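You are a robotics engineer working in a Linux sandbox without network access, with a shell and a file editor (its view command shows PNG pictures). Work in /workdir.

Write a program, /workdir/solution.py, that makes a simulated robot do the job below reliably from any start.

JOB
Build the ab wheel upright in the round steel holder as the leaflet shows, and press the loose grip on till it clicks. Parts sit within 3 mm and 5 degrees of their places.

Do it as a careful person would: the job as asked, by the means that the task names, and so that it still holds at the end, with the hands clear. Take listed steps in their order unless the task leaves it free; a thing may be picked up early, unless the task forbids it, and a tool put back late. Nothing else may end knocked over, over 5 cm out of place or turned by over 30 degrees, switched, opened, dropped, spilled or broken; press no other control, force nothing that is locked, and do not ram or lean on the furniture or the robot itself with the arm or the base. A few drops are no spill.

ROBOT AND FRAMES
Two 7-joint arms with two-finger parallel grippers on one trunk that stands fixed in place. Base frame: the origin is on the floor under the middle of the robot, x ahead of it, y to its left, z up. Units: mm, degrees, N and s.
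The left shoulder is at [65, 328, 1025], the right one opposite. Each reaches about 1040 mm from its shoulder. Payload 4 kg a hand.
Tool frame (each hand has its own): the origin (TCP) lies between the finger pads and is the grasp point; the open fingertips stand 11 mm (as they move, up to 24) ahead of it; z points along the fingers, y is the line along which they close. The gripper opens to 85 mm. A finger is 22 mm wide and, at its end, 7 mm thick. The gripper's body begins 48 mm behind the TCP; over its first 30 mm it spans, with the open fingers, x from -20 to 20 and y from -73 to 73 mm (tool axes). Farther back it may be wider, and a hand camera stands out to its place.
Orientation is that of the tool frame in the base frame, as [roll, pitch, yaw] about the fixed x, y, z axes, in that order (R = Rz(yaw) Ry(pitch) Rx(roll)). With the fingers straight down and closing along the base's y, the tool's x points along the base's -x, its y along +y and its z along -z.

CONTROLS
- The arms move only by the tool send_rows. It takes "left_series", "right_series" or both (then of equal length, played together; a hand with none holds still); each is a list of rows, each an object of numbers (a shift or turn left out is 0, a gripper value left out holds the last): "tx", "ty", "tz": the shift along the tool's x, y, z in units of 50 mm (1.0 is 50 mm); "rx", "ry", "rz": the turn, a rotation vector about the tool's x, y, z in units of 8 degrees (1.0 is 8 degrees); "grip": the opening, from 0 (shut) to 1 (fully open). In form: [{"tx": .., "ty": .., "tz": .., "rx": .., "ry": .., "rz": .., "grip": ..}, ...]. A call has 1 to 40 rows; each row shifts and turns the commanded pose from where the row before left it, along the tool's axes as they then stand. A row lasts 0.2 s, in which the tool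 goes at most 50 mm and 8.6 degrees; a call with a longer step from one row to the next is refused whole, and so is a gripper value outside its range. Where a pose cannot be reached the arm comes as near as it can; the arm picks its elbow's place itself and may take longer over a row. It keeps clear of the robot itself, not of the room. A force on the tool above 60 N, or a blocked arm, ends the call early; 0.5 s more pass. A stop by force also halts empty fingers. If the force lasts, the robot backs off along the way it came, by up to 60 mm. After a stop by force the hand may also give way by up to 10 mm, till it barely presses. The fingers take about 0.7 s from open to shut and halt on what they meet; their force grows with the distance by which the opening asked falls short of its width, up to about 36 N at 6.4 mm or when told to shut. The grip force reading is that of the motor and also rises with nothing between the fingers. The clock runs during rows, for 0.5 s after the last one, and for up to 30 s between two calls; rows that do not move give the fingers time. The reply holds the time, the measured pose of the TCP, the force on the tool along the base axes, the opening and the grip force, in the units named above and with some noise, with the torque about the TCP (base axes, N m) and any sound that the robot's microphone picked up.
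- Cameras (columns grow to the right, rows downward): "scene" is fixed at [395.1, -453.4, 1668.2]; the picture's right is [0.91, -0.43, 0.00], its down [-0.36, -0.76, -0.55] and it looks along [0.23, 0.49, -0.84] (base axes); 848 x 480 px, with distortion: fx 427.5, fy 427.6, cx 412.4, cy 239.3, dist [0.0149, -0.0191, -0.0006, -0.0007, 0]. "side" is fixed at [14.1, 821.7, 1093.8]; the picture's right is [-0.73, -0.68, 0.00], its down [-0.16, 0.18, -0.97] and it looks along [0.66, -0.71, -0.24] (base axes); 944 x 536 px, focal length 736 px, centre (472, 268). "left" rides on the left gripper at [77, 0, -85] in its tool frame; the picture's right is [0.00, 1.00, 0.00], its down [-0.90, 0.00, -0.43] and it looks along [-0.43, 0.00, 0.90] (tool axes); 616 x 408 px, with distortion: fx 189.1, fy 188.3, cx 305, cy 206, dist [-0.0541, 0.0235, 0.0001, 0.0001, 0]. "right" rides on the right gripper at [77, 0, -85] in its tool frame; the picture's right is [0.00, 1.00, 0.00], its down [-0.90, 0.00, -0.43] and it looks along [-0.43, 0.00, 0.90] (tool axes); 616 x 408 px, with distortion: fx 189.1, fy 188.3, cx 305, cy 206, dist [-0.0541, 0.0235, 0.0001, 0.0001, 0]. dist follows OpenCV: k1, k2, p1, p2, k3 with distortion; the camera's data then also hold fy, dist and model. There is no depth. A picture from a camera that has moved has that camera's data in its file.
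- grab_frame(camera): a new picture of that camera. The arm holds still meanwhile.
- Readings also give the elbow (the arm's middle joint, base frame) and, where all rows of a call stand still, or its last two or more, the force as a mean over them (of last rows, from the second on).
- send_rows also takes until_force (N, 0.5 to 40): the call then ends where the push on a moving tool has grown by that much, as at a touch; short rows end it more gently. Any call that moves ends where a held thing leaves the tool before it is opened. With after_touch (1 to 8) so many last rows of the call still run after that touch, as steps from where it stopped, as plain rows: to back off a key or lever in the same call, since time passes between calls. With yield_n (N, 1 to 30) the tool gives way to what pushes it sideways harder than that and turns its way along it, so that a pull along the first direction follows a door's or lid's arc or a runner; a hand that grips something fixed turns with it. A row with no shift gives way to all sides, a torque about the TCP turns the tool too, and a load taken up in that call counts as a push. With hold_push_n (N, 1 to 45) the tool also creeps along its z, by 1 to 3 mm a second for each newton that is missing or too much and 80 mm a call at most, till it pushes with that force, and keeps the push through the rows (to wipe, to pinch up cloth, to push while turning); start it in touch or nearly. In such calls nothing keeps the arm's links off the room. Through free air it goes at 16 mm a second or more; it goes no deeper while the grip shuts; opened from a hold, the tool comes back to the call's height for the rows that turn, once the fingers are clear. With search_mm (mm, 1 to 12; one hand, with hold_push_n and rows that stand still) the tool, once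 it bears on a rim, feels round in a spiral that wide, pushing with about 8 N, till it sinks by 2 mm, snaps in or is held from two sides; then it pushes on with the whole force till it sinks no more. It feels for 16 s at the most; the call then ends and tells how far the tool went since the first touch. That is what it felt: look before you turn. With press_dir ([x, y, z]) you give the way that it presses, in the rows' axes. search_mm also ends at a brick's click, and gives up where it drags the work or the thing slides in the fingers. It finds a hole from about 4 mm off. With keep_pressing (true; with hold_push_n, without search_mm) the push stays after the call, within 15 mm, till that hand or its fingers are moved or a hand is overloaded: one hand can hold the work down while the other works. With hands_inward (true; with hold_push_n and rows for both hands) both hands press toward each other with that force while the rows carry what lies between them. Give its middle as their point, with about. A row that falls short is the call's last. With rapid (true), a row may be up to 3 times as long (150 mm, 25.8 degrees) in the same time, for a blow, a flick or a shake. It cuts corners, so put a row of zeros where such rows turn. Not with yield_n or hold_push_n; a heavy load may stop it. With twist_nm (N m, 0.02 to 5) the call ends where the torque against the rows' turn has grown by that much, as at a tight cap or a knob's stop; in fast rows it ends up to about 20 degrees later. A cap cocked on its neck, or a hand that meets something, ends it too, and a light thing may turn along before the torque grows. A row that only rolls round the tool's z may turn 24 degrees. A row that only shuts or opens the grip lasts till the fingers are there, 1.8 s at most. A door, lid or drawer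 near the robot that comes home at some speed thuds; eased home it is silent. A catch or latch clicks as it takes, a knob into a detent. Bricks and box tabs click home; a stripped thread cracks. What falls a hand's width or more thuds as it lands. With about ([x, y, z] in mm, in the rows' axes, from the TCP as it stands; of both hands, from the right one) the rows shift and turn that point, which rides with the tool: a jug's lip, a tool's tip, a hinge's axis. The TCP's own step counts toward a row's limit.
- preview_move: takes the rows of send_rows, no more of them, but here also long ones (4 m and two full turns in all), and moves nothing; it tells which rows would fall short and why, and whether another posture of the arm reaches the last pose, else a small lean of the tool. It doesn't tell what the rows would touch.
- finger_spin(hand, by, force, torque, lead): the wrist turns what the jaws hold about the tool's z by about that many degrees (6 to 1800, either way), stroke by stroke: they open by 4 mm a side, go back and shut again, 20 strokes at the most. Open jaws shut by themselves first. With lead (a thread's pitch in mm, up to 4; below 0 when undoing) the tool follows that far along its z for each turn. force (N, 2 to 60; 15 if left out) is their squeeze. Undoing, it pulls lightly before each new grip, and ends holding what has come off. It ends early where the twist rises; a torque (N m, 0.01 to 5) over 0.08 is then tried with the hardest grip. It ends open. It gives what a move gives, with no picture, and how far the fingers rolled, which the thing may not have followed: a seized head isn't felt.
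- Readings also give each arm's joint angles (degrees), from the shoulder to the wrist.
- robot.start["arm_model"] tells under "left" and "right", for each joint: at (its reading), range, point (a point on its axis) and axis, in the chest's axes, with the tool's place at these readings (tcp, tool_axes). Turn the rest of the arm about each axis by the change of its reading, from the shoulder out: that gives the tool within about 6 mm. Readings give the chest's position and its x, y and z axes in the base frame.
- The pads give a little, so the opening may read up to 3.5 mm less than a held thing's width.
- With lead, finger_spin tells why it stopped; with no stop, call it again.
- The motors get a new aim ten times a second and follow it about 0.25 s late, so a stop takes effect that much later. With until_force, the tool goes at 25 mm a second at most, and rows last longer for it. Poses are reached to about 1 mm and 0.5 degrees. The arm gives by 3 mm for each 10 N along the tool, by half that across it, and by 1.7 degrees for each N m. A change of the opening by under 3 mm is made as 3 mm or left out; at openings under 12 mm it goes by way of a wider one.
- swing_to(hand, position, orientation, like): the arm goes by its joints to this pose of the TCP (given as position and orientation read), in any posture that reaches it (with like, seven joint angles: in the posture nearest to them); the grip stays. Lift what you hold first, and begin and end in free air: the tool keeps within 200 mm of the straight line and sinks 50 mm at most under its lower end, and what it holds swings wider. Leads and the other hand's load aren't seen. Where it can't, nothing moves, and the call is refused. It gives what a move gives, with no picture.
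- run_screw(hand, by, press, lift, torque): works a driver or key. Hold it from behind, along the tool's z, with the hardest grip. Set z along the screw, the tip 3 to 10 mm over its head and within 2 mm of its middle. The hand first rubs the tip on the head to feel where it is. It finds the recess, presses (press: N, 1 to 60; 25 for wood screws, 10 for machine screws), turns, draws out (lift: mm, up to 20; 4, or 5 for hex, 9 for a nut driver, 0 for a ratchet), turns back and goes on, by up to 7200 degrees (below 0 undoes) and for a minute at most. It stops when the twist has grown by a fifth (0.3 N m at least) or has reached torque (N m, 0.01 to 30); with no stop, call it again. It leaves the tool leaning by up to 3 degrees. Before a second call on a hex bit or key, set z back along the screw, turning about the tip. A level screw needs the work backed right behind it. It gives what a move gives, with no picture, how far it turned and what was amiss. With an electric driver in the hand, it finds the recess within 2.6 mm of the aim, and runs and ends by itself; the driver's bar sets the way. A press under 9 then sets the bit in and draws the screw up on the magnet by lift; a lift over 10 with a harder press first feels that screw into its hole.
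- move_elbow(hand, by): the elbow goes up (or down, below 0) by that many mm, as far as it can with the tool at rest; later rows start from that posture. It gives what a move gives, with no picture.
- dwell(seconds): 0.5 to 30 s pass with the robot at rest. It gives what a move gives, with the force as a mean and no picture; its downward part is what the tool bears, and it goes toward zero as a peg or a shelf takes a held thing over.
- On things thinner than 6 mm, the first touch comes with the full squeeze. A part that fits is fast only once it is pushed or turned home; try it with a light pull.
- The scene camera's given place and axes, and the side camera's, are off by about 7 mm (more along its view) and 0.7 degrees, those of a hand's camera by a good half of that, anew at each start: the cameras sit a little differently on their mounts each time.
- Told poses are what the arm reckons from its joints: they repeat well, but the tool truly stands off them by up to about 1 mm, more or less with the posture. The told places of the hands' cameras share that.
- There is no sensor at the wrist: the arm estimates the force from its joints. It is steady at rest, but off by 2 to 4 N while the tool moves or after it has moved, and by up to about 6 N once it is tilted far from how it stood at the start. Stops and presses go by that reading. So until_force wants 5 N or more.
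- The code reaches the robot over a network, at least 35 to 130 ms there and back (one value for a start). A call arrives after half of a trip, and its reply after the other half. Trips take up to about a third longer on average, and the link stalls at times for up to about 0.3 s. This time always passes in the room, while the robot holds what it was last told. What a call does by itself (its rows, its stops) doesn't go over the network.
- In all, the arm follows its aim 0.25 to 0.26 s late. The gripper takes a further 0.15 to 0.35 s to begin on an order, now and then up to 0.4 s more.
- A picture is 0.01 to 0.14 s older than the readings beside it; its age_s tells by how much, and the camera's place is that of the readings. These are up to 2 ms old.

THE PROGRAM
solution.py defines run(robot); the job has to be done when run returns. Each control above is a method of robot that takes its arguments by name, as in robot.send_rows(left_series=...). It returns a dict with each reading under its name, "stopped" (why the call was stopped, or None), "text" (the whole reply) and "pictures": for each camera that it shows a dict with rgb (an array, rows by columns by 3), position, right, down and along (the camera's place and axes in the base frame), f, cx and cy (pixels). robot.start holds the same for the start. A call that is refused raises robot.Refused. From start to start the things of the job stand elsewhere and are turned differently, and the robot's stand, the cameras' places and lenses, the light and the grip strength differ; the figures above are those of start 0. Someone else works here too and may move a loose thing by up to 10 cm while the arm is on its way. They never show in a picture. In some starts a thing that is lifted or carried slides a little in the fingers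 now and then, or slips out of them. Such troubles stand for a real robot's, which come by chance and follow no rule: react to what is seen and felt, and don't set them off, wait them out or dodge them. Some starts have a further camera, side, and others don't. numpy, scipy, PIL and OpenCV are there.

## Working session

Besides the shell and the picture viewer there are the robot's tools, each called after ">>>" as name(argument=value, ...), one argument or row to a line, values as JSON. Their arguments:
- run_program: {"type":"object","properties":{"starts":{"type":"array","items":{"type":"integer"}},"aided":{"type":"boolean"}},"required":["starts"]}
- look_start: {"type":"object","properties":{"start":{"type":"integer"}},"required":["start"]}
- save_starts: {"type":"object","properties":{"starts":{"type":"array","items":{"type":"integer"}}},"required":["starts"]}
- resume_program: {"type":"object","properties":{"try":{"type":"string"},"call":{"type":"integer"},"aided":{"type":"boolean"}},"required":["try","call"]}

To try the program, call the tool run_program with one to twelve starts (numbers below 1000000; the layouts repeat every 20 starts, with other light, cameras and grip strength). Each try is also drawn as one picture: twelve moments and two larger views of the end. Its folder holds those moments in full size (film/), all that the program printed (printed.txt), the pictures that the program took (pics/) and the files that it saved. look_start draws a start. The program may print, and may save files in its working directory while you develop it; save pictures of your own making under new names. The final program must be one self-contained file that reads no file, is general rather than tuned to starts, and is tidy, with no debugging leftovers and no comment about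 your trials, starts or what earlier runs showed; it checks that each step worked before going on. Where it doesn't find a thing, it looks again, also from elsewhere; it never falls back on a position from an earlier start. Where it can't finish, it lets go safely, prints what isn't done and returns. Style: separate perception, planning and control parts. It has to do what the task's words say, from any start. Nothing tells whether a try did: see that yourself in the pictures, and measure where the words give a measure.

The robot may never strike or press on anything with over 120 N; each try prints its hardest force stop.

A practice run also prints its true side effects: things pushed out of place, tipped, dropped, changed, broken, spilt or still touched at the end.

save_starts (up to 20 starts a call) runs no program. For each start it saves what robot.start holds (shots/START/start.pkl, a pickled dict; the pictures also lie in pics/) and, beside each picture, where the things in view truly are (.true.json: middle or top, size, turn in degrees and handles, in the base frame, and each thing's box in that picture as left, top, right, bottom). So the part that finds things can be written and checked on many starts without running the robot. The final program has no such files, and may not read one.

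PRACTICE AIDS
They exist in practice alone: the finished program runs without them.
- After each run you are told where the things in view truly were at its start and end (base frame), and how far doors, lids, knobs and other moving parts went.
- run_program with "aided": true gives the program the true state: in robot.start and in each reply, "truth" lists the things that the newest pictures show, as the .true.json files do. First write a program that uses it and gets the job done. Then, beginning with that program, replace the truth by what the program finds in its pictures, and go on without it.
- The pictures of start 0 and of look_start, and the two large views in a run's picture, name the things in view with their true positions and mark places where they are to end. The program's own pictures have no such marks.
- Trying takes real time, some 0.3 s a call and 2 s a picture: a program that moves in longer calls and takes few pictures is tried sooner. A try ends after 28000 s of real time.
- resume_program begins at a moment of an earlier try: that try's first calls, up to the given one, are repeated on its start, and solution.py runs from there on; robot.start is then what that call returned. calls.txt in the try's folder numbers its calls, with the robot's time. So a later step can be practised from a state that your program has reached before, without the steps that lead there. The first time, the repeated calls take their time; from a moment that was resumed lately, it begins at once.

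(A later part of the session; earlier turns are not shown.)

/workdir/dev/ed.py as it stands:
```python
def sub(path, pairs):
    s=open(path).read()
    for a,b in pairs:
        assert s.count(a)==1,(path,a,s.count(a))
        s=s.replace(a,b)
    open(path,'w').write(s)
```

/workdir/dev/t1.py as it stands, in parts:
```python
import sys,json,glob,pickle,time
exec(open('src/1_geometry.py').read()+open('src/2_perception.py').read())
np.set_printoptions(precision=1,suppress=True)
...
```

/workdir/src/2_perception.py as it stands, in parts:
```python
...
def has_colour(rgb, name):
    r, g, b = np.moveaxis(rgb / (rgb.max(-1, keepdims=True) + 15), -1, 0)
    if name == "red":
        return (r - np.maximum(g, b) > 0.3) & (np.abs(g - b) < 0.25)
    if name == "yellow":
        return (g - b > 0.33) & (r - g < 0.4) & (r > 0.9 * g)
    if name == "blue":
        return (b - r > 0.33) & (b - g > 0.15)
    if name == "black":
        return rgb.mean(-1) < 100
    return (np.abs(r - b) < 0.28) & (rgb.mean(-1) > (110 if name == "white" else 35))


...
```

```bash
cd /workdir; cat dev/hook.py; echo ------; cat dev/inject.py; echo ------; cat dev/cfg.py; echo -----; cat dev/sum.py; cat dev/ed.py
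```

```text
# ---- development hook
import pickle as _pickle, time as _time, traceback as _tb
np.set_printoptions(precision=1, suppress=True, linewidth=200)
_LOG = []
import builtins as _b
_TEXT = []
def _d(*a): _TEXT.append(' '.join(str(x) for x in a))
def print(*a):
    _d('>>>', *a)
    if 'in its place' not in str(a[0]): _b.print(*a)
_NAMES = {'spoked wheel': WHEEL, 'steel axle holder': HOLDER, 'ab wheel axle': AXLE, 'loose foam grip': GRIP, 'spacer': SPACER, 'collar': COLLAR}
_STATE = dict(tag='', truth=[], job=None, real={})
class _Proxy:
    def __init__(s, r):
        s._r = r; s.start = r.start; s.Refused = r.Refused; s.last = r.start
    def __getattr__(s, n):
        f = getattr(s._r, n)
        def g(**kw):
            t0 = _time.time()
            try:
                out = f(**kw)
            except s.Refused as e:
                _d('      REFUSED', n, e); raise
            k = _STATE['real'].setdefault(n, [0, 0]); k[0] += 1; k[1] += _time.time() - t0
            if n == 'grab_frame':
                c = kw['camera']; j = _STATE['job']
                pic = dict(out['pictures'][c]); pic['rgb'] = None
                _STATE['truth'] = out.get('truth') or []
                _LOG.append(dict(tag=_STATE['tag'], cam=c, pic=pic, png=cv2.imencode('.png', np.ascontiguousarray(out['pictures'][c]['rgb']))[1].tobytes(),
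                                 r={k: v for k, v in s.last.items() if k not in ('pictures', 'arm_model', 'truth')}, truth=out.get('truth'),
                                 mount={h.name: (h.camera.mount.p, h.camera.mount.axes, h.camera.place, h.camera.bloom) for h in j.hands}, table=j.scene.table,
                                 stack=[(t.kind.name, t.frame.p, t.frame.axes) for t in j.scene.stack], loose=[(t.kind.name, t.frame.p, t.frame.axes) for t in j.scene.loose],
                                 held=[(h.name, h.held.kind.name, h.held.frame.p, h.held.frame.axes) for h in j.hands if h.held], dis=j.disagreement))
            elif n == 'preview_move':
                if 'every row' not in out['text']: _d('      preview:', out['text'][:150].replace('\n', ' '))
            else:
                s.last = out
                h = kw.get('hand') or ('left' if 'left_series' in kw else 'right')
                if out['stopped'] or out.get('heard'):
                    _d(f"      t={out['t']} {h} {out[h+'_position']} F={out[h+'_contact_force']} w={out[h+'_width']} stop={str(out['stopped'])[:110]} heard={out.get('heard')}")
            return out
        return g
def _err(t):
    c = [x for x in _STATE['truth'] if _NAMES.get(x['name']) is t.kind]
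    if not c: return ''
    x = min(c, key=lambda x: np.linalg.norm(t.middle - x['centre']))
    return f" err={t.middle - x['centre']} tilt={x['tilt']}"
def _show(t):
    return f"{t.kind.name} {t.middle} tilt={angle_between(t.frame.z, UP):.1f}" + (f" sup={t.support:.2f}" if hasattr(t, 'support') else '') + _err(t)
def _wrap(cls, name, after=None, quiet=False):
    f = getattr(cls, name)
    def g(self, *a, **k):
        old = _STATE['tag']; _STATE['tag'] = name + ':' + str(len(self.scene.stack))
        try:
            out = f(self, *a, **k)
        finally:
            _STATE['tag'] = old
        h = self.worker
        msg = after(self, a, out) if after else ''
        _d(f"  [{self.link.readings['t']:.0f} #{len(_LOG)}] {name} {h.name[0]} {msg}")
        return out
    setattr(cls, name, g)
def _pose(j):
    h = j.worker; return f"tcp={h.pose.p} hd={heading_of(h.pose):.0f} w={h.width:.1f} F={j.link.readings[h.name+'_contact_force']}" + (f" foot={h.load.frame.p}" if h.held else '')
_init = Job.__init__
def _init2(self, robot):
    _init(self, robot); _STATE['job'] = self
Job.__init__ = _init2
_wrap(Job, 'survey', lambda j, a, o: f"{len(o)} views\n" + '\n'.join('        ' + _show(t) for t in j.scene.things))
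_wrap(Job, 'prepare', lambda j, a, o: f"table={j.scene.table:.1f} " + ' '.join(f"{h.camera.mount.p} {Frame().turn_to(h.camera.mount).round(2).tolist()} b={h.camera.bloom:.2f}" for h in j.hands))
_wrap(Job, 'sight_stack', lambda j, a, o: f"{o and len(o)} {_show(j.scene.landmark)} dis={j.disagreement}")
_wrap(Job, 'resight', lambda j, a, o: f"moved={o:.1f} {_show(a[0])}")
for _n in ('take', 'bring_over_axis', 'thread', 'lower', 'press_home', 'put_back', 'free_hand'):
    _wrap(Job, _n, lambda j, a, o: _pose(j))
_wrap(Job, 'sight_load', lambda j, a, o: f"foot-axis={j.worker.load.frame.p - j.scene.on_axis(j.scene.top).p}")
_wrap(Job, 'check_seat', lambda j, a, o: str(o))
_fit_held = fit_held
def fit_held(guess, views, *a):
    s = _fit_held(guess, views, *a)
    _d('        held', _show(s), 'shift', s.middle - guess.middle, f"turn={guess.frame.apart(s.frame)[1]:.1f}")
    return s
_fit_pose = fit_pose
def fit_pose(guess, views, spread, *a, **k):
    s = _fit_pose(guess, views, spread, *a, **k)
    if tuple(spread)[:3] in ((0.7, 0.7, 1), (4, 4, 1), (10, 10, 1.5)):
        _d('        fit', tuple(spread)[:3], _show(s), 'shift', s.middle - guess.middle, '' if s.in_view else 'NOT IN VIEW')
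    return s
_run = run
def run(robot):
    t0 = _time.time()
    try:
        _run(_Proxy(robot))
    except Exception:
        print(_tb.format_exc())
    _pickle.dump(_LOG, open('log.pkl', 'wb'))
    _d('real', round(_time.time() - t0), {k: (v[0], round(v[1])) for k, v in _STATE['real'].items()})
    open('debug.txt', 'w').write('\n'.join(_TEXT) + '\n')
------

# ---- fault injection (development only)
import random as _random
_INJ = dict(done=set(), rng=None)
def _plan(job):
    if _INJ['rng'] is None:
        _INJ['rng'] = r = _random.Random(int(abs(sum(job.link.robot.start['left_joint angles'])) * 10) + _SEED)
        _INJ['where'] = {n: (r.choice(_WHERE[n]) if r.random() < _PROB[n] else None) for n in range(1, 8)}
        _d('>>> PLAN', _INJ['where'])
    return _INJ['rng']
_send = Hand.send
def _send2(self, rows, **options):
    job = _STATE['job']; n = len(job.scene.stack); tag = _STATE['tag'].split(':')[0]
    if self.held and n not in _INJ['done']:
        r = _plan(job)
        kind = _INJ['where'][n]
        hit = None
        if kind == 'lift' and tag == 'lift': hit = max(len(rows) - 2, 0)
        if kind == 'carry' and tag == 'thread' and len(rows) > 5 and 'until_force' not in options: hit = r.randrange(0, len(rows) - 2)
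        if kind == 'up' and tag == 'thread' and len(rows) > 5 and 'until_force' not in options: hit = r.randrange(0, 5)
        if kind == 'over' and tag == 'thread' and 'until_force' in options: hit = 0
        if kind == 'rod' and tag == 'lower': hit = 1
        if hit is not None:
            _INJ['done'].add(n)
            rows = [dict(x) for x in rows] + [{} for _ in range(6)]
            rows[hit]['grip'] = min((max(self.width, HOLDS[self.held.kind].width) + 9) / 85, 1); rows[hit + 4]['grip'] = 0.0
            _d(f'>>> INJECT {kind} {self.held.kind.name} row {hit}/{len(rows) - 6}')
            return _send(self, rows[:hit + 5] + [{}] * 4)
    return _send(self, rows, **options)
Hand.send = _send2
_wrap(Job, 'lift', lambda j, a, o: _pose(j))
------

_SEED = 2
_ALL = ['lift', 'up', 'carry', 'carry', 'over']
_WHERE = {1: ['lift', 'up', 'carry'], 2: _ALL, 3: _ALL, 4: _ALL, 5: _ALL, 6: _ALL, 7: ['lift', 'up', 'carry', 'carry', 'carry']}
_PROB = {1: 0.5, 2: 0.15, 3: 0.5, 4: 0.15, 5: 0.5, 6: 0.15, 7: 0.9}
-----
import sys,re,glob,numpy as np
run=sys.argv[1]
def vec(s): return np.array([float(x) for x in s.split()])
H={}
for f in sorted(glob.glob(f'/workdir/runs/{run}_start*/debug.txt'),key=lambda f:int(re.search(r'start(\d+)',f).group(1))):
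    s=re.search(r'start(\d+)',f).group(1); out=[]
    for l in open(f):
        m=re.match(r'\s+held (.+?) \[.*sup=([\d.]+)(?: err=\[(.*?)\] tilt=(\d+))? shift \[(.*?)\] turn=([\d.]+)',l)
        if m:
            sh=vec(m.group(5)); er=vec(m.group(3)) if m.group(3) else np.zeros(3)
            H.setdefault(m.group(1),[]).append([float(m.group(2)),*er,np.linalg.norm(sh),float(m.group(6))])
            if np.linalg.norm(sh)>4 or float(m.group(6))>4 or float(m.group(2))<0.6 or np.linalg.norm(er[:2])>2.5: out.append(l.strip()[:170])
        elif re.search(r'preview:|REFUSED|>>> (?!.*in its place)(?!The ab)',l) or ('heard=' in l and 'heard=None' not in l and 'snap' not in l): out.append(l.strip()[:170])
        else:
            m=re.search(r'moved=([\d.]+)',l)
            if m and float(m.group(1))>5: out.append(l.strip()[:170])
    print('start',s); 
    for o in out[:int(sys.argv[2]) if len(sys.argv)>2 else 8]: print('    ',o)
np.set_printoptions(precision=1,suppress=True,linewidth=200)
for k,v in H.items():
    v=np.array(v); print(k,len(v),'sup min/mean',v[:,0].min(),v[:,0].mean().round(2),'err mean',v[:,1:4].mean(0),'sd',v[:,1:4].std(0),'shift,turn mean',v[:,4:].mean(0),'max',v[:,4:].max(0))
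def sub(path, pairs):
    s=open(path).read()
    for a,b in pairs:
        assert s.count(a)==1,(path,a,s.count(a))
        s=s.replace(a,b)
    open(path,'w').write(s)
```

```bash
cd /workdir; python3 - <<'E'
import sys; sys.path.insert(0,'dev')
from ed import sub
sub('src/2_perception.py',[("rgb.mean(-1) < 100","rgb.mean(-1) < 120")])
E
cat > dev/cfg.py <<'E'

_SEED = 3
_ALL = ['lift', 'up', 'carry', 'carry', 'over']
_WHERE = {1: ['lift', 'up'], 2: ['lift', 'up'], 3: ['lift', 'up', 'up'], 4: ['lift', 'up'], 5: ['lift', 'up', 'up'], 6: ['lift', 'up'], 7: ['lift', 'up', 'up']}
_PROB = {1: 0.15, 2: 0.1, 3: 0.7, 4: 0.1, 5: 0.7, 6: 0.1, 7: 0.4}
E
cat dev/cfg.py dev/inject.py > dev/extra.py; dev/build.sh dev dev/extra.py; cat dev/reg.py; time python3 dev/reg.py '01[0-5]' | tail -15
```

```text
1634 solution.py
# replays the survey after calibration of logged runs and compares with the truth
from util import *
import os
bad=0;n=0;pts={}
for d in sorted(glob.glob('/workdir/runs/%s_start*'%sys.argv[1])):
    if not os.path.exists(d+'/log.pkl'): continue
    L=load(d.split('/')[-1]); idx=[i for i,e in enumerate(L) if e['tag']=='survey:1'][:2]
    vs=[view_of(L[i]) for i in idx]; e=L[idx[0]]
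    found=find_things(list(ORDER)+[HOLDER],[],vs,e['table'])
    tr=[t for i in idx for t in L[i]['truth'] if t['name'] in NAMES]
    errs=[min(np.linalg.norm(f.middle-t['centre']) for t in tr if NAMES[t['name']] is f.kind) for f in found]
    for f in found: pts.setdefault(f.kind.name,[]).append(f.in_view)
    n+=1
    if len(found)<8 or max(errs)>7: print(d,[(f.kind.name,round(x)) for f,x in zip(found,errs)])
print(n,{k:(min(v),int(np.median(v))) for k,v in pts.items()})
/workdir/runs/015_start79 [('wheel', 1), ('wheel', 1), ('holder', 3), ('axle', 1), ('loose grip', 1), ('spacer', 3), ('collar', 1)]
58 {'wheel': (113, 124), 'holder': (85, 96), 'axle': (102, 104), 'loose grip': (62, 105), 'spacer': (86, 86), 'collar': (71, 71)}
real	6m13.025s
user	5m26.920s
sys	0m8.926s
```

>>> run_program(
  starts=[82,83,84,85,86,87,88,89,90,91,92,93],
  aided=true,
)

```text
start 82: the program ran to its end; ended at 767 s after 680 calls; force stops 0; side effects: none; picture: runs/016_start82/film.png
truly, at the start (base frame, mm): steel axle holder middle [657.0, -13.0, 791.0], turned 111.0 degrees; ab wheel axle middle [702.0, 234.0, 789.0], turned 0.0 degrees; collar middle [615.0, 331.0, 771.0], turned -90.0 degrees; spoked wheel middle [577.0, 195.0, 777.0], turned -90.0 degrees; spacer middle [535.0, 329.0, 771.0], turned -90.0 degrees; spoked wheel middle [583.0, -274.0, 777.0], turned -99.0 degrees; collar middle [599.0, -415.0, 771.0], turned -99.0 degrees; loose foam grip middle [520.0, -402.0, 814.0], turned -99.0 degrees; left ab wheel parts tray middle [615.0, 235.0, 774.0], turned -90.0 degrees; right ab wheel parts tray middle [613.0, -324.0, 772.0], turned -99.0 degrees; ab wheel leaflet middle [925.0, -113.0, 893.0], turned -102.0 degrees
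truly, at the end (base frame, mm): steel axle holder middle [657.0, -13.0, 791.0], turned 111.0 degrees; ab wheel axle middle [657.0, -13.0, 895.0], turned -65.0 degrees; collar middle [657.0, -13.0, 882.0], turned -86.0 degrees; spoked wheel middle [657.0, -13.0, 902.0], turned -65.0 degrees; spacer middle [656.0, -13.0, 922.0], turned -85.0 degrees; spoked wheel middle [657.0, -13.0, 942.0], turned -125.0 degrees; collar middle [617.0, -425.0, 775.0], turned -125.0 degrees; loose foam grip middle [520.0, -402.0, 814.0], turned -99.0 degrees; right ab wheel parts tray middle [613.0, -324.0, 772.0], turned -99.0 degrees; left ab wheel parts tray middle [615.0, 235.0, 774.0], turned -90.0 degrees
truly, parts that move: table box left latch turns from 0 (shut) to 150 (open) degrees: 148 at the start, 148 to 148 on the way, 148 at the end
wheel: it slipped out of the fingers
spacer: it slipped out of the fingers
wheel: it slipped out of the fingers
collar: it slipped out of the fingers
collar: the arm finds no way there
collar: the arm finds no way there
collar: the arm finds no way there
collar: the arm finds no way there
collar: the arm finds no way there
collar: the arm finds no way there
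collar: the arm finds no way there
Not finished: the collar could not be put on. Still to be put on: collar, loose grip.

start 83: the program ran to its end; ended at 473 s after 361 calls; force stops 0; side effects: none; picture: runs/016_start83/film.png
truly, at the start (base frame, mm): steel axle holder middle [466.0, -90.0, 791.0], turned -136.0 degrees; ab wheel axle middle [551.0, 180.0, 789.0], turned -2.0 degrees; collar middle [469.0, 279.0, 771.0], turned -92.0 degrees; spoked wheel middle [425.0, 145.0, 777.0], turned -92.0 degrees; spacer middle [389.0, 280.0, 771.0], turned -92.0 degrees; spoked wheel middle [428.0, -320.0, 777.0], turned -93.0 degrees; collar middle [460.0, -458.0, 771.0], turned -93.0 degrees; loose foam grip middle [380.0, -455.0, 814.0], turned -93.0 degrees; right ab wheel parts tray middle [464.0, -367.0, 772.0], turned -93.0 degrees; ab wheel leaflet middle [791.0, -166.0, 893.0], turned -99.0 degrees; left ab wheel parts tray middle [465.0, 184.0, 774.0], turned -92.0 degrees
truly, at the end (base frame, mm): steel axle holder middle [466.0, -90.0, 791.0], turned -136.0 degrees; ab wheel axle middle [467.0, -90.0, 895.0], turned -76.0 degrees; collar middle [467.0, -90.0, 882.0], turned -88.0 degrees; spoked wheel middle [466.0, -90.0, 902.0], turned -65.0 degrees; spacer middle [466.0, -89.0, 922.0], turned -67.0 degrees; spoked wheel middle [466.0, -90.0, 942.0], turned -125.0 degrees; collar middle [467.0, -90.0, 962.0], turned -100.0 degrees; loose foam grip middle [467.0, -90.0, 1020.0], turned -88.0 degrees; right ab wheel parts tray middle [464.0, -367.0, 772.0], turned -93.0 degrees; left ab wheel parts tray middle [465.0, 184.0, 774.0], turned -92.0 degrees
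truly, parts that move: table box left latch turns from 0 (shut) to 150 (open) degrees: 148 at the start, 148 to 148 on the way, 148 at the end
wheel: it slipped out of the fingers
wheel: it slipped out of the fingers
The ab wheel is built.

start 84: the program ran to its end; ended at 612 s after 469 calls; force stops 0; side effects: none; picture: runs/016_start84/film.png
truly, at the start (base frame, mm): steel axle holder middle [502.0, 25.0, 791.0], turned 180.0 degrees; ab wheel axle middle [602.0, 334.0, 789.0], turned 0.0 degrees; collar middle [515.0, 431.0, 771.0], turned -90.0 degrees; spoked wheel middle [477.0, 295.0, 777.0], turned -90.0 degrees; spacer middle [435.0, 429.0, 771.0], turned -90.0 degrees; spoked wheel middle [483.0, -167.0, 777.0], turned -93.0 degrees; collar middle [514.0, -306.0, 771.0], turned -93.0 degrees; loose foam grip middle [434.0, -302.0, 814.0], turned -93.0 degrees; left ab wheel parts tray middle [515.0, 335.0, 774.0], turned -90.0 degrees; right ab wheel parts tray middle [518.0, -214.0, 772.0], turned -93.0 degrees; ab wheel leaflet middle [852.0, -68.0, 893.0], turned -91.0 degrees
truly, at the end (base frame, mm): steel axle holder middle [574.0, 77.0, 791.0], turned -178.0 degrees; ab wheel axle middle [574.0, 77.0, 895.0], turned -31.0 degrees; collar middle [574.0, 77.0, 882.0], turned -90.0 degrees; spoked wheel middle [574.0, 77.0, 902.0], turned -65.0 degrees; spacer middle [574.0, 77.0, 922.0], turned -85.0 degrees; spoked wheel middle [573.0, 77.0, 942.0], turned -124.0 degrees; collar middle [573.0, 78.0, 962.0], turned -98.0 degrees; loose foam grip middle [574.0, 77.0, 1020.0], turned -104.0 degrees; left ab wheel parts tray middle [515.0, 335.0, 774.0], turned -90.0 degrees; right ab wheel parts tray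 middle [518.0, -214.0, 772.0], turned -93.0 degrees
truly, parts that move: table box left latch turns from 0 (shut) to 150 (open) degrees: 148 at the start, 148 to 148 on the way, 148 at the end
axle: it slipped out of the fingers
collar: it slipped out of the fingers
wheel: it slipped out of the fingers
wheel: it slipped out of the fingers
loose grip: it slipped out of the fingers
The ab wheel is built.

start 85: the program ran to its end; ended at 472 s after 362 calls; force stops 0; side effects: none; picture: runs/016_start85/film.png
truly, at the start (base frame, mm): steel axle holder middle [433.0, 30.0, 791.0], turned 110.0 degrees; ab wheel axle middle [564.0, 271.0, 789.0], turned -2.0 degrees; collar middle [482.0, 371.0, 771.0], turned -92.0 degrees; spoked wheel middle [438.0, 237.0, 777.0], turned -92.0 degrees; spacer middle [402.0, 373.0, 771.0], turned -92.0 degrees; spoked wheel middle [428.0, -225.0, 777.0], turned -93.0 degrees; collar middle [459.0, -364.0, 771.0], turned -93.0 degrees; loose foam grip middle [379.0, -360.0, 814.0], turned -93.0 degrees; left ab wheel parts tray middle [478.0, 275.0, 774.0], turned -92.0 degrees; right ab wheel parts tray middle [463.0, -272.0, 772.0], turned -93.0 degrees; ab wheel leaflet middle [792.0, -122.0, 893.0], turned -101.0 degrees
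truly, at the end (base frame, mm): steel axle holder middle [433.0, 30.0, 791.0], turned 110.0 degrees; ab wheel axle middle [433.0, 30.0, 895.0], turned -87.0 degrees; collar middle [433.0, 30.0, 882.0], turned -108.0 degrees; spoked wheel middle [434.0, 30.0, 902.0], turned -70.0 degrees; spacer middle [433.0, 30.0, 922.0], turned -108.0 degrees; spoked wheel middle [434.0, 30.0, 942.0], turned -129.0 degrees; collar middle [433.0, 30.0, 962.0], turned -88.0 degrees; loose foam grip middle [433.0, 30.0, 1020.0], turned -111.0 degrees; right ab wheel parts tray middle [464.0, -272.0, 772.0], turned -93.0 degrees; left ab wheel parts tray middle [478.0, 275.0, 774.0], turned -92.0 degrees
truly, parts that move: table box left latch turns from 0 (shut) to 150 (open) degrees: 148 at the start, 148 to 148 on the way, 148 at the end
wheel: it slipped out of the fingers
loose grip: it slipped out of the fingers
The ab wheel is built.

start 86: the program ran to its end; ended at 485 s after 357 calls; force stops 0; side effects: none; picture: runs/016_start86/film.png
truly, at the start (base frame, mm): steel axle holder middle [453.0, -40.0, 791.0], turned -94.0 degrees; ab wheel axle middle [555.0, 232.0, 789.0], turned -1.0 degrees; collar middle [470.0, 330.0, 771.0], turned -91.0 degrees; spoked wheel middle [430.0, 194.0, 777.0], turned -91.0 degrees; spacer middle [390.0, 329.0, 771.0], turned -91.0 degrees; spoked wheel middle [435.0, -277.0, 777.0], turned -94.0 degrees; collar middle [464.0, -416.0, 771.0], turned -94.0 degrees; loose foam grip middle [384.0, -411.0, 814.0], turned -94.0 degrees; left ab wheel parts tray middle [469.0, 234.0, 774.0], turned -91.0 degrees; right ab wheel parts tray middle [470.0, -324.0, 772.0], turned -94.0 degrees
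truly, at the end (base frame, mm): steel axle holder middle [453.0, -40.0, 791.0], turned -94.0 degrees; ab wheel axle middle [454.0, -40.0, 895.0], turned -84.0 degrees; collar middle [453.0, -40.0, 882.0], turned -101.0 degrees; spoked wheel middle [453.0, -40.0, 902.0], turned -66.0 degrees; spacer middle [453.0, -40.0, 922.0], turned -85.0 degrees; spoked wheel middle [453.0, -40.0, 942.0], turned -125.0 degrees; collar middle [453.0, -40.0, 962.0], turned -89.0 degrees; loose foam grip middle [454.0, -40.0, 1020.0], turned -99.0 degrees; right ab wheel parts tray middle [470.0, -324.0, 772.0], turned -94.0 degrees; left ab wheel parts tray middle [469.0, 234.0, 774.0], turned -91.0 degrees
truly, parts that move: table box left latch turns from 0 (shut) to 150 (open) degrees: 148 at the start, 148 to 148 on the way, 148 at the end
wheel: it slipped out of the fingers
wheel: it slipped out of the fingers
The ab wheel is built.

start 87: the program ran to its end; ended at 511 s after 396 calls; force stops 0; side effects: none; picture: runs/016_start87/film.png
truly, at the start (base frame, mm): steel axle holder middle [463.0, -20.0, 791.0], turned 71.0 degrees; ab wheel axle middle [561.0, 224.0, 789.0], turned -3.0 degrees; collar middle [479.0, 325.0, 771.0], turned -93.0 degrees; spoked wheel middle [434.0, 191.0, 777.0], turned -93.0 degrees; spacer middle [399.0, 327.0, 771.0], turned -93.0 degrees; spoked wheel middle [424.0, -275.0, 777.0], turned -94.0 degrees; collar middle [451.0, -414.0, 771.0], turned -94.0 degrees; loose foam grip middle [372.0, -408.0, 814.0], turned -94.0 degrees; left ab wheel parts tray middle [474.0, 229.0, 774.0], turned -93.0 degrees; ab wheel leaflet middle [759.0, -93.0, 893.0], turned -85.0 degrees; right ab wheel parts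 tray middle [459.0, -323.0, 772.0], turned -94.0 degrees
truly, at the end (base frame, mm): steel axle holder middle [463.0, -20.0, 791.0], turned 71.0 degrees; ab wheel axle middle [463.0, -20.0, 895.0], turned -74.0 degrees; collar middle [463.0, -20.0, 882.0], turned -99.0 degrees; spoked wheel middle [464.0, -20.0, 902.0], turned -65.0 degrees; spacer middle [463.0, -21.0, 922.0], turned -88.0 degrees; spoked wheel middle [463.0, -20.0, 942.0], turned -125.0 degrees; collar middle [463.0, -20.0, 962.0], turned -102.0 degrees; loose foam grip middle [463.0, -20.0, 1020.0], turned -104.0 degrees; right ab wheel parts tray middle [459.0, -323.0, 772.0], turned -94.0 degrees; left ab wheel parts tray middle [473.0, 229.0, 774.0], turned -93.0 degrees
truly, parts that move: table box left latch turns from 0 (shut) to 150 (open) degrees: 148 at the start, 148 to 148 on the way, 148 at the end
axle: it slipped out of the fingers
wheel: it slipped out of the fingers
wheel: it slipped out of the fingers
The ab wheel is built.

start 88: the program ran to its end; ended at 437 s after 331 calls; force stops 0; side effects: none; picture: runs/016_start88/film.png
truly, at the start (base frame, mm): steel axle holder middle [652.0, -63.0, 791.0], turned -123.0 degrees; ab wheel axle middle [702.0, 234.0, 789.0], turned 0.0 degrees; collar middle [615.0, 331.0, 771.0], turned -90.0 degrees; spoked wheel middle [577.0, 195.0, 777.0], turned -90.0 degrees; spacer middle [535.0, 329.0, 771.0], turned -90.0 degrees; spoked wheel middle [571.0, -275.0, 777.0], turned -89.0 degrees; collar middle [611.0, -412.0, 771.0], turned -89.0 degrees; loose foam grip middle [531.0, -413.0, 814.0], turned -89.0 degrees; left ab wheel parts tray middle [615.0, 235.0, 774.0], turned -90.0 degrees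; right ab wheel parts tray middle [609.0, -320.0, 772.0], turned -89.0 degrees
truly, at the end (base frame, mm): steel axle holder middle [652.0, -63.0, 791.0], turned -123.0 degrees; ab wheel axle middle [652.0, -63.0, 895.0], turned -55.0 degrees; collar middle [652.0, -63.0, 882.0], turned -98.0 degrees; spoked wheel middle [652.0, -63.0, 902.0], turned -65.0 degrees; spacer middle [652.0, -63.0, 922.0], turned -97.0 degrees; spoked wheel middle [652.0, -63.0, 942.0], turned -125.0 degrees; collar middle [652.0, -63.0, 962.0], turned -104.0 degrees; loose foam grip middle [653.0, -63.0, 1020.0], turned -84.0 degrees; right ab wheel parts tray middle [609.0, -320.0, 772.0], turned -89.0 degrees; left ab wheel parts tray middle [615.0, 235.0, 774.0], turned -90.0 degrees
truly, parts that move: table box left latch turns from 0 (shut) to 150 (open) degrees: 148 at the start, 148 to 148 on the way, 148 at the end
axle: it slipped out of the fingers
The ab wheel is built.

start 89: the program ran to its end; ended at 491 s after 404 calls; force stops 0; side effects: none; picture: runs/016_start89/film.png
truly, at the start (base frame, mm): steel axle holder middle [599.0, 58.0, 791.0], turned 98.0 degrees; ab wheel axle middle [652.0, 334.0, 789.0], turned 0.0 degrees; collar middle [565.0, 431.0, 771.0], turned -90.0 degrees; spoked wheel middle [527.0, 295.0, 777.0], turned -90.0 degrees; spacer middle [485.0, 429.0, 771.0], turned -90.0 degrees; spoked wheel middle [527.0, -170.0, 777.0], turned -90.0 degrees; collar middle [565.0, -307.0, 771.0], turned -90.0 degrees; loose foam grip middle [485.0, -307.0, 814.0], turned -90.0 degrees; left ab wheel parts tray middle [565.0, 335.0, 774.0], turned -90.0 degrees; right ab wheel parts tray middle [565.0, -215.0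, 772.0], turned -90.0 degrees
truly, at the end (base frame, mm): steel axle holder middle [575.0, -1.0, 791.0], turned 103.0 degrees; ab wheel axle middle [575.0, -1.0, 895.0], turned -61.0 degrees; collar middle [575.0, -1.0, 882.0], turned -85.0 degrees; spoked wheel middle [575.0, 0.0, 902.0], turned -65.0 degrees; spacer middle [575.0, 0.0, 922.0], turned -90.0 degrees; spoked wheel middle [575.0, -1.0, 942.0], turned 176.0 degrees; collar middle [575.0, -1.0, 962.0], turned -107.0 degrees; loose foam grip middle [575.0, -1.0, 1020.0], turned -93.0 degrees; left ab wheel parts tray middle [565.0, 335.0, 774.0], turned -90.0 degrees; right ab wheel parts tray middle [565.0, -215.0, 772.0], turned -90.0 degrees
truly, parts that move: table box left latch turns from 0 (shut) to 150 (open) degrees: 148 at the start, 148 to 148 on the way, 148 at the end
wheel: it slipped out of the fingers
wheel: it slipped out of the fingers
The ab wheel is built.

start 90: the program ran to its end; ended at 501 s after 373 calls; force stops 0; side effects: none; picture: runs/016_start90/film.png
truly, at the start (base frame, mm): steel axle holder middle [424.0, -35.0, 791.0], turned -179.0 degrees; ab wheel axle middle [557.0, 236.0, 789.0], turned 1.0 degrees; collar middle [468.0, 331.0, 771.0], turned -89.0 degrees; spoked wheel middle [433.0, 194.0, 777.0], turned -89.0 degrees; spacer middle [388.0, 327.0, 771.0], turned -89.0 degrees; spoked wheel middle [457.0, -268.0, 777.0], turned 99.0 degrees; collar middle [489.0, -404.0, 771.0], turned -78.0 degrees; loose foam grip middle [411.0, -421.0, 814.0], turned -78.0 degrees; left ab wheel parts tray middle [470.0, 235.0, 774.0], turned -89.0 degrees; right ab wheel parts tray middle [470.0, -314.0, 772.0], turned -78.0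 degrees; ab wheel leaflet middle [807.0, -110.0, 893.0], turned -72.0 degrees
truly, at the end (base frame, mm): steel axle holder middle [510.0, -51.0, 791.0], turned -178.0 degrees; ab wheel axle middle [510.0, -51.0, 895.0], turned -71.0 degrees; collar middle [511.0, -51.0, 882.0], turned -82.0 degrees; spoked wheel middle [510.0, -51.0, 902.0], turned -65.0 degrees; spacer middle [511.0, -51.0, 922.0], turned -73.0 degrees; spoked wheel middle [510.0, -51.0, 942.0], turned 56.0 degrees; collar middle [510.0, -51.0, 962.0], turned -105.0 degrees; loose foam grip middle [510.0, -51.0, 1020.0], turned -73.0 degrees; right ab wheel parts tray middle [470.0, -314.0, 772.0], turned -78.0 degrees; left ab wheel parts tray middle [470.0, 235.0, 774.0], turned -89.0 degrees
truly, parts that move: table box left latch turns from 0 (shut) to 150 (open) degrees: 148 at the start, 148 to 148 on the way, 148 at the end
wheel: it slipped out of the fingers
wheel: it slipped out of the fingers
The ab wheel is built.

start 91: the program ran to its end; ended at 532 s after 402 calls; force stops 0; side effects: none; picture: runs/016_start91/film.png
truly, at the start (base frame, mm): steel axle holder middle [447.0, -34.0, 791.0], turned -58.0 degrees; ab wheel axle middle [502.0, 234.0, 789.0], turned 0.0 degrees; collar middle [415.0, 331.0, 771.0], turned -90.0 degrees; spoked wheel middle [377.0, 195.0, 777.0], turned -90.0 degrees; spacer middle [335.0, 329.0, 771.0], turned -90.0 degrees; spoked wheel middle [377.0, -266.0, 777.0], turned -92.0 degrees; collar middle [411.0, -404.0, 771.0], turned -92.0 degrees; loose foam grip middle [331.0, -402.0, 814.0], turned -92.0 degrees; left ab wheel parts tray middle [415.0, 235.0, 774.0], turned -90.0 degrees; ab wheel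 leaflet middle [732.0, -142.0, 893.0], turned -110.0 degrees; right ab wheel parts tray middle [414.0, -312.0, 772.0], turned -92.0 degrees; tee shirt middle [836.0, 260.0, 782.0], its own corners (two of the hem, then the upper outer ends) [[1091.0, 145.0, 763.0], [1091.0, 308.0, 769.0], [746.0, 355.0, 795.0], [735.0, 153.0, 806.0]], the middle of its top edge [615.0, 264.0, 768.0], 34% lying open
truly, at the end (base frame, mm): steel axle holder middle [447.0, -34.0, 791.0], turned -58.0 degrees; ab wheel axle middle [447.0, -35.0, 895.0], turned -84.0 degrees; collar middle [447.0, -35.0, 882.0], turned -100.0 degrees; spoked wheel middle [447.0, -35.0, 902.0], turned -5.0 degrees; spacer middle [447.0, -34.0, 922.0], turned -75.0 degrees; spoked wheel middle [447.0, -34.0, 942.0], turned 177.0 degrees; collar middle [447.0, -35.0, 962.0], turned -77.0 degrees; loose foam grip middle [447.0, -35.0, 1020.0], turned -92.0 degrees; right ab wheel parts tray middle [413.0, -312.0, 772.0], turned -92.0 degrees; left ab wheel parts tray middle [415.0, 235.0, 774.0], turned -90.0 degrees; ab wheel leaflet middle [732.0, -142.0, 893.0], turned -110.0 degrees
truly, parts that move: table box left latch turns from 0 (shut) to 150 (open) degrees: 148 at the start, 148 to 148 on the way, 148 at the end
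wheel: it slipped out of the fingers
wheel: it slipped out of the fingers
wheel: it slipped out of the fingers
The ab wheel is built.

start 92: the program ran to its end; ended at 501 s after 379 calls; force stops 0; side effects: none; picture: runs/016_start92/film.png
truly, at the start (base frame, mm): steel axle holder middle [611.0, -90.0, 791.0], turned -66.0 degrees; ab wheel axle middle [706.0, 173.0, 789.0], turned -6.0 degrees; collar middle [630.0, 278.0, 771.0], turned -96.0 degrees; spoked wheel middle [578.0, 147.0, 777.0], turned -96.0 degrees; spacer middle [550.0, 284.0, 771.0], turned -96.0 degrees; spoked wheel middle [574.0, -316.0, 777.0], turned -93.0 degrees; collar middle [604.0, -455.0, 771.0], turned -93.0 degrees; loose foam grip middle [525.0, -451.0, 814.0], turned -93.0 degrees; left ab wheel parts tray middle [620.0, 182.0, 774.0], turned -96.0 degrees; right ab wheel parts tray middle [610.0, -363.0, 772.0], turned -93.0 degrees
truly, at the end (base frame, mm): steel axle holder middle [611.0, -90.0, 791.0], turned -66.0 degrees; ab wheel axle middle [610.0, -90.0, 895.0], turned -58.0 degrees; collar middle [610.0, -90.0, 882.0], turned -103.0 degrees; spoked wheel middle [611.0, -90.0, 902.0], turned -65.0 degrees; spacer middle [610.0, -90.0, 922.0], turned -92.0 degrees; spoked wheel middle [610.0, -90.0, 942.0], turned -124.0 degrees; collar middle [611.0, -90.0, 962.0], turned -104.0 degrees; loose foam grip middle [610.0, -90.0, 1020.0], turned -85.0 degrees; right ab wheel parts tray middle [610.0, -363.0, 772.0], turned -93.0 degrees; left ab wheel parts tray middle [619.0, 182.0, 774.0], turned -96.0 degrees
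truly, parts that move: table box left latch turns from 0 (shut) to 150 (open) degrees: 148 at the start, 148 to 148 on the way, 148 at the end
collar: it slipped out of the fingers
wheel: it slipped out of the fingers
wheel: it slipped out of the fingers
The ab wheel is built.

start 93: the program ran to its end; ended at 462 s after 364 calls; force stops 0; side effects: none; picture: runs/016_start93/film.png
truly, at the start (base frame, mm): steel axle holder middle [551.0, 81.0, 791.0], turned 120.0 degrees; ab wheel axle middle [651.0, 335.0, 789.0], turned 0.0 degrees; collar middle [565.0, 431.0, 771.0], turned -90.0 degrees; spoked wheel middle [527.0, 295.0, 777.0], turned -90.0 degrees; spacer middle [485.0, 429.0, 771.0], turned -90.0 degrees; spoked wheel middle [527.0, -170.0, 777.0], turned -90.0 degrees; collar middle [565.0, -307.0, 771.0], turned -90.0 degrees; loose foam grip middle [485.0, -307.0, 814.0], turned -90.0 degrees; right ab wheel parts tray middle [565.0, -215.0, 772.0], turned -90.0 degrees; left ab wheel parts tray middle [565.0, 335.0, 774.0], turned -90.0 degrees; ab wheel leaflet middle [928.0, -73.0, 893.0], turned -88.0 degrees
truly, at the end (base frame, mm): steel axle holder middle [551.0, 81.0, 791.0], turned 120.0 degrees; ab wheel axle middle [552.0, 81.0, 895.0], turned -68.0 degrees; collar middle [551.0, 82.0, 882.0], turned -85.0 degrees; spoked wheel middle [552.0, 82.0, 902.0], turned -65.0 degrees; spacer middle [552.0, 82.0, 922.0], turned -85.0 degrees; spoked wheel middle [552.0, 81.0, 942.0], turned -124.0 degrees; collar middle [552.0, 81.0, 962.0], turned -107.0 degrees; loose foam grip middle [552.0, 81.0, 1020.0], turned -95.0 degrees; left ab wheel parts tray middle [565.0, 335.0, 774.0], turned -90.0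 degrees; right ab wheel parts tray middle [565.0, -215.0, 772.0], turned -90.0 degrees
truly, parts that move: table box left latch turns from 0 (shut) to 150 (open) degrees: 148 at the start, 148 to 148 on the way, 148 at the end
wheel: it slipped out of the fingers
wheel: it slipped out of the fingers
The ab wheel is built.
```

```bash
cd /workdir; grep -n "INJECT collar" -A60 runs/016_start82/debug.txt | cut -c1-220 | head -110
```

```text
(no output)
```

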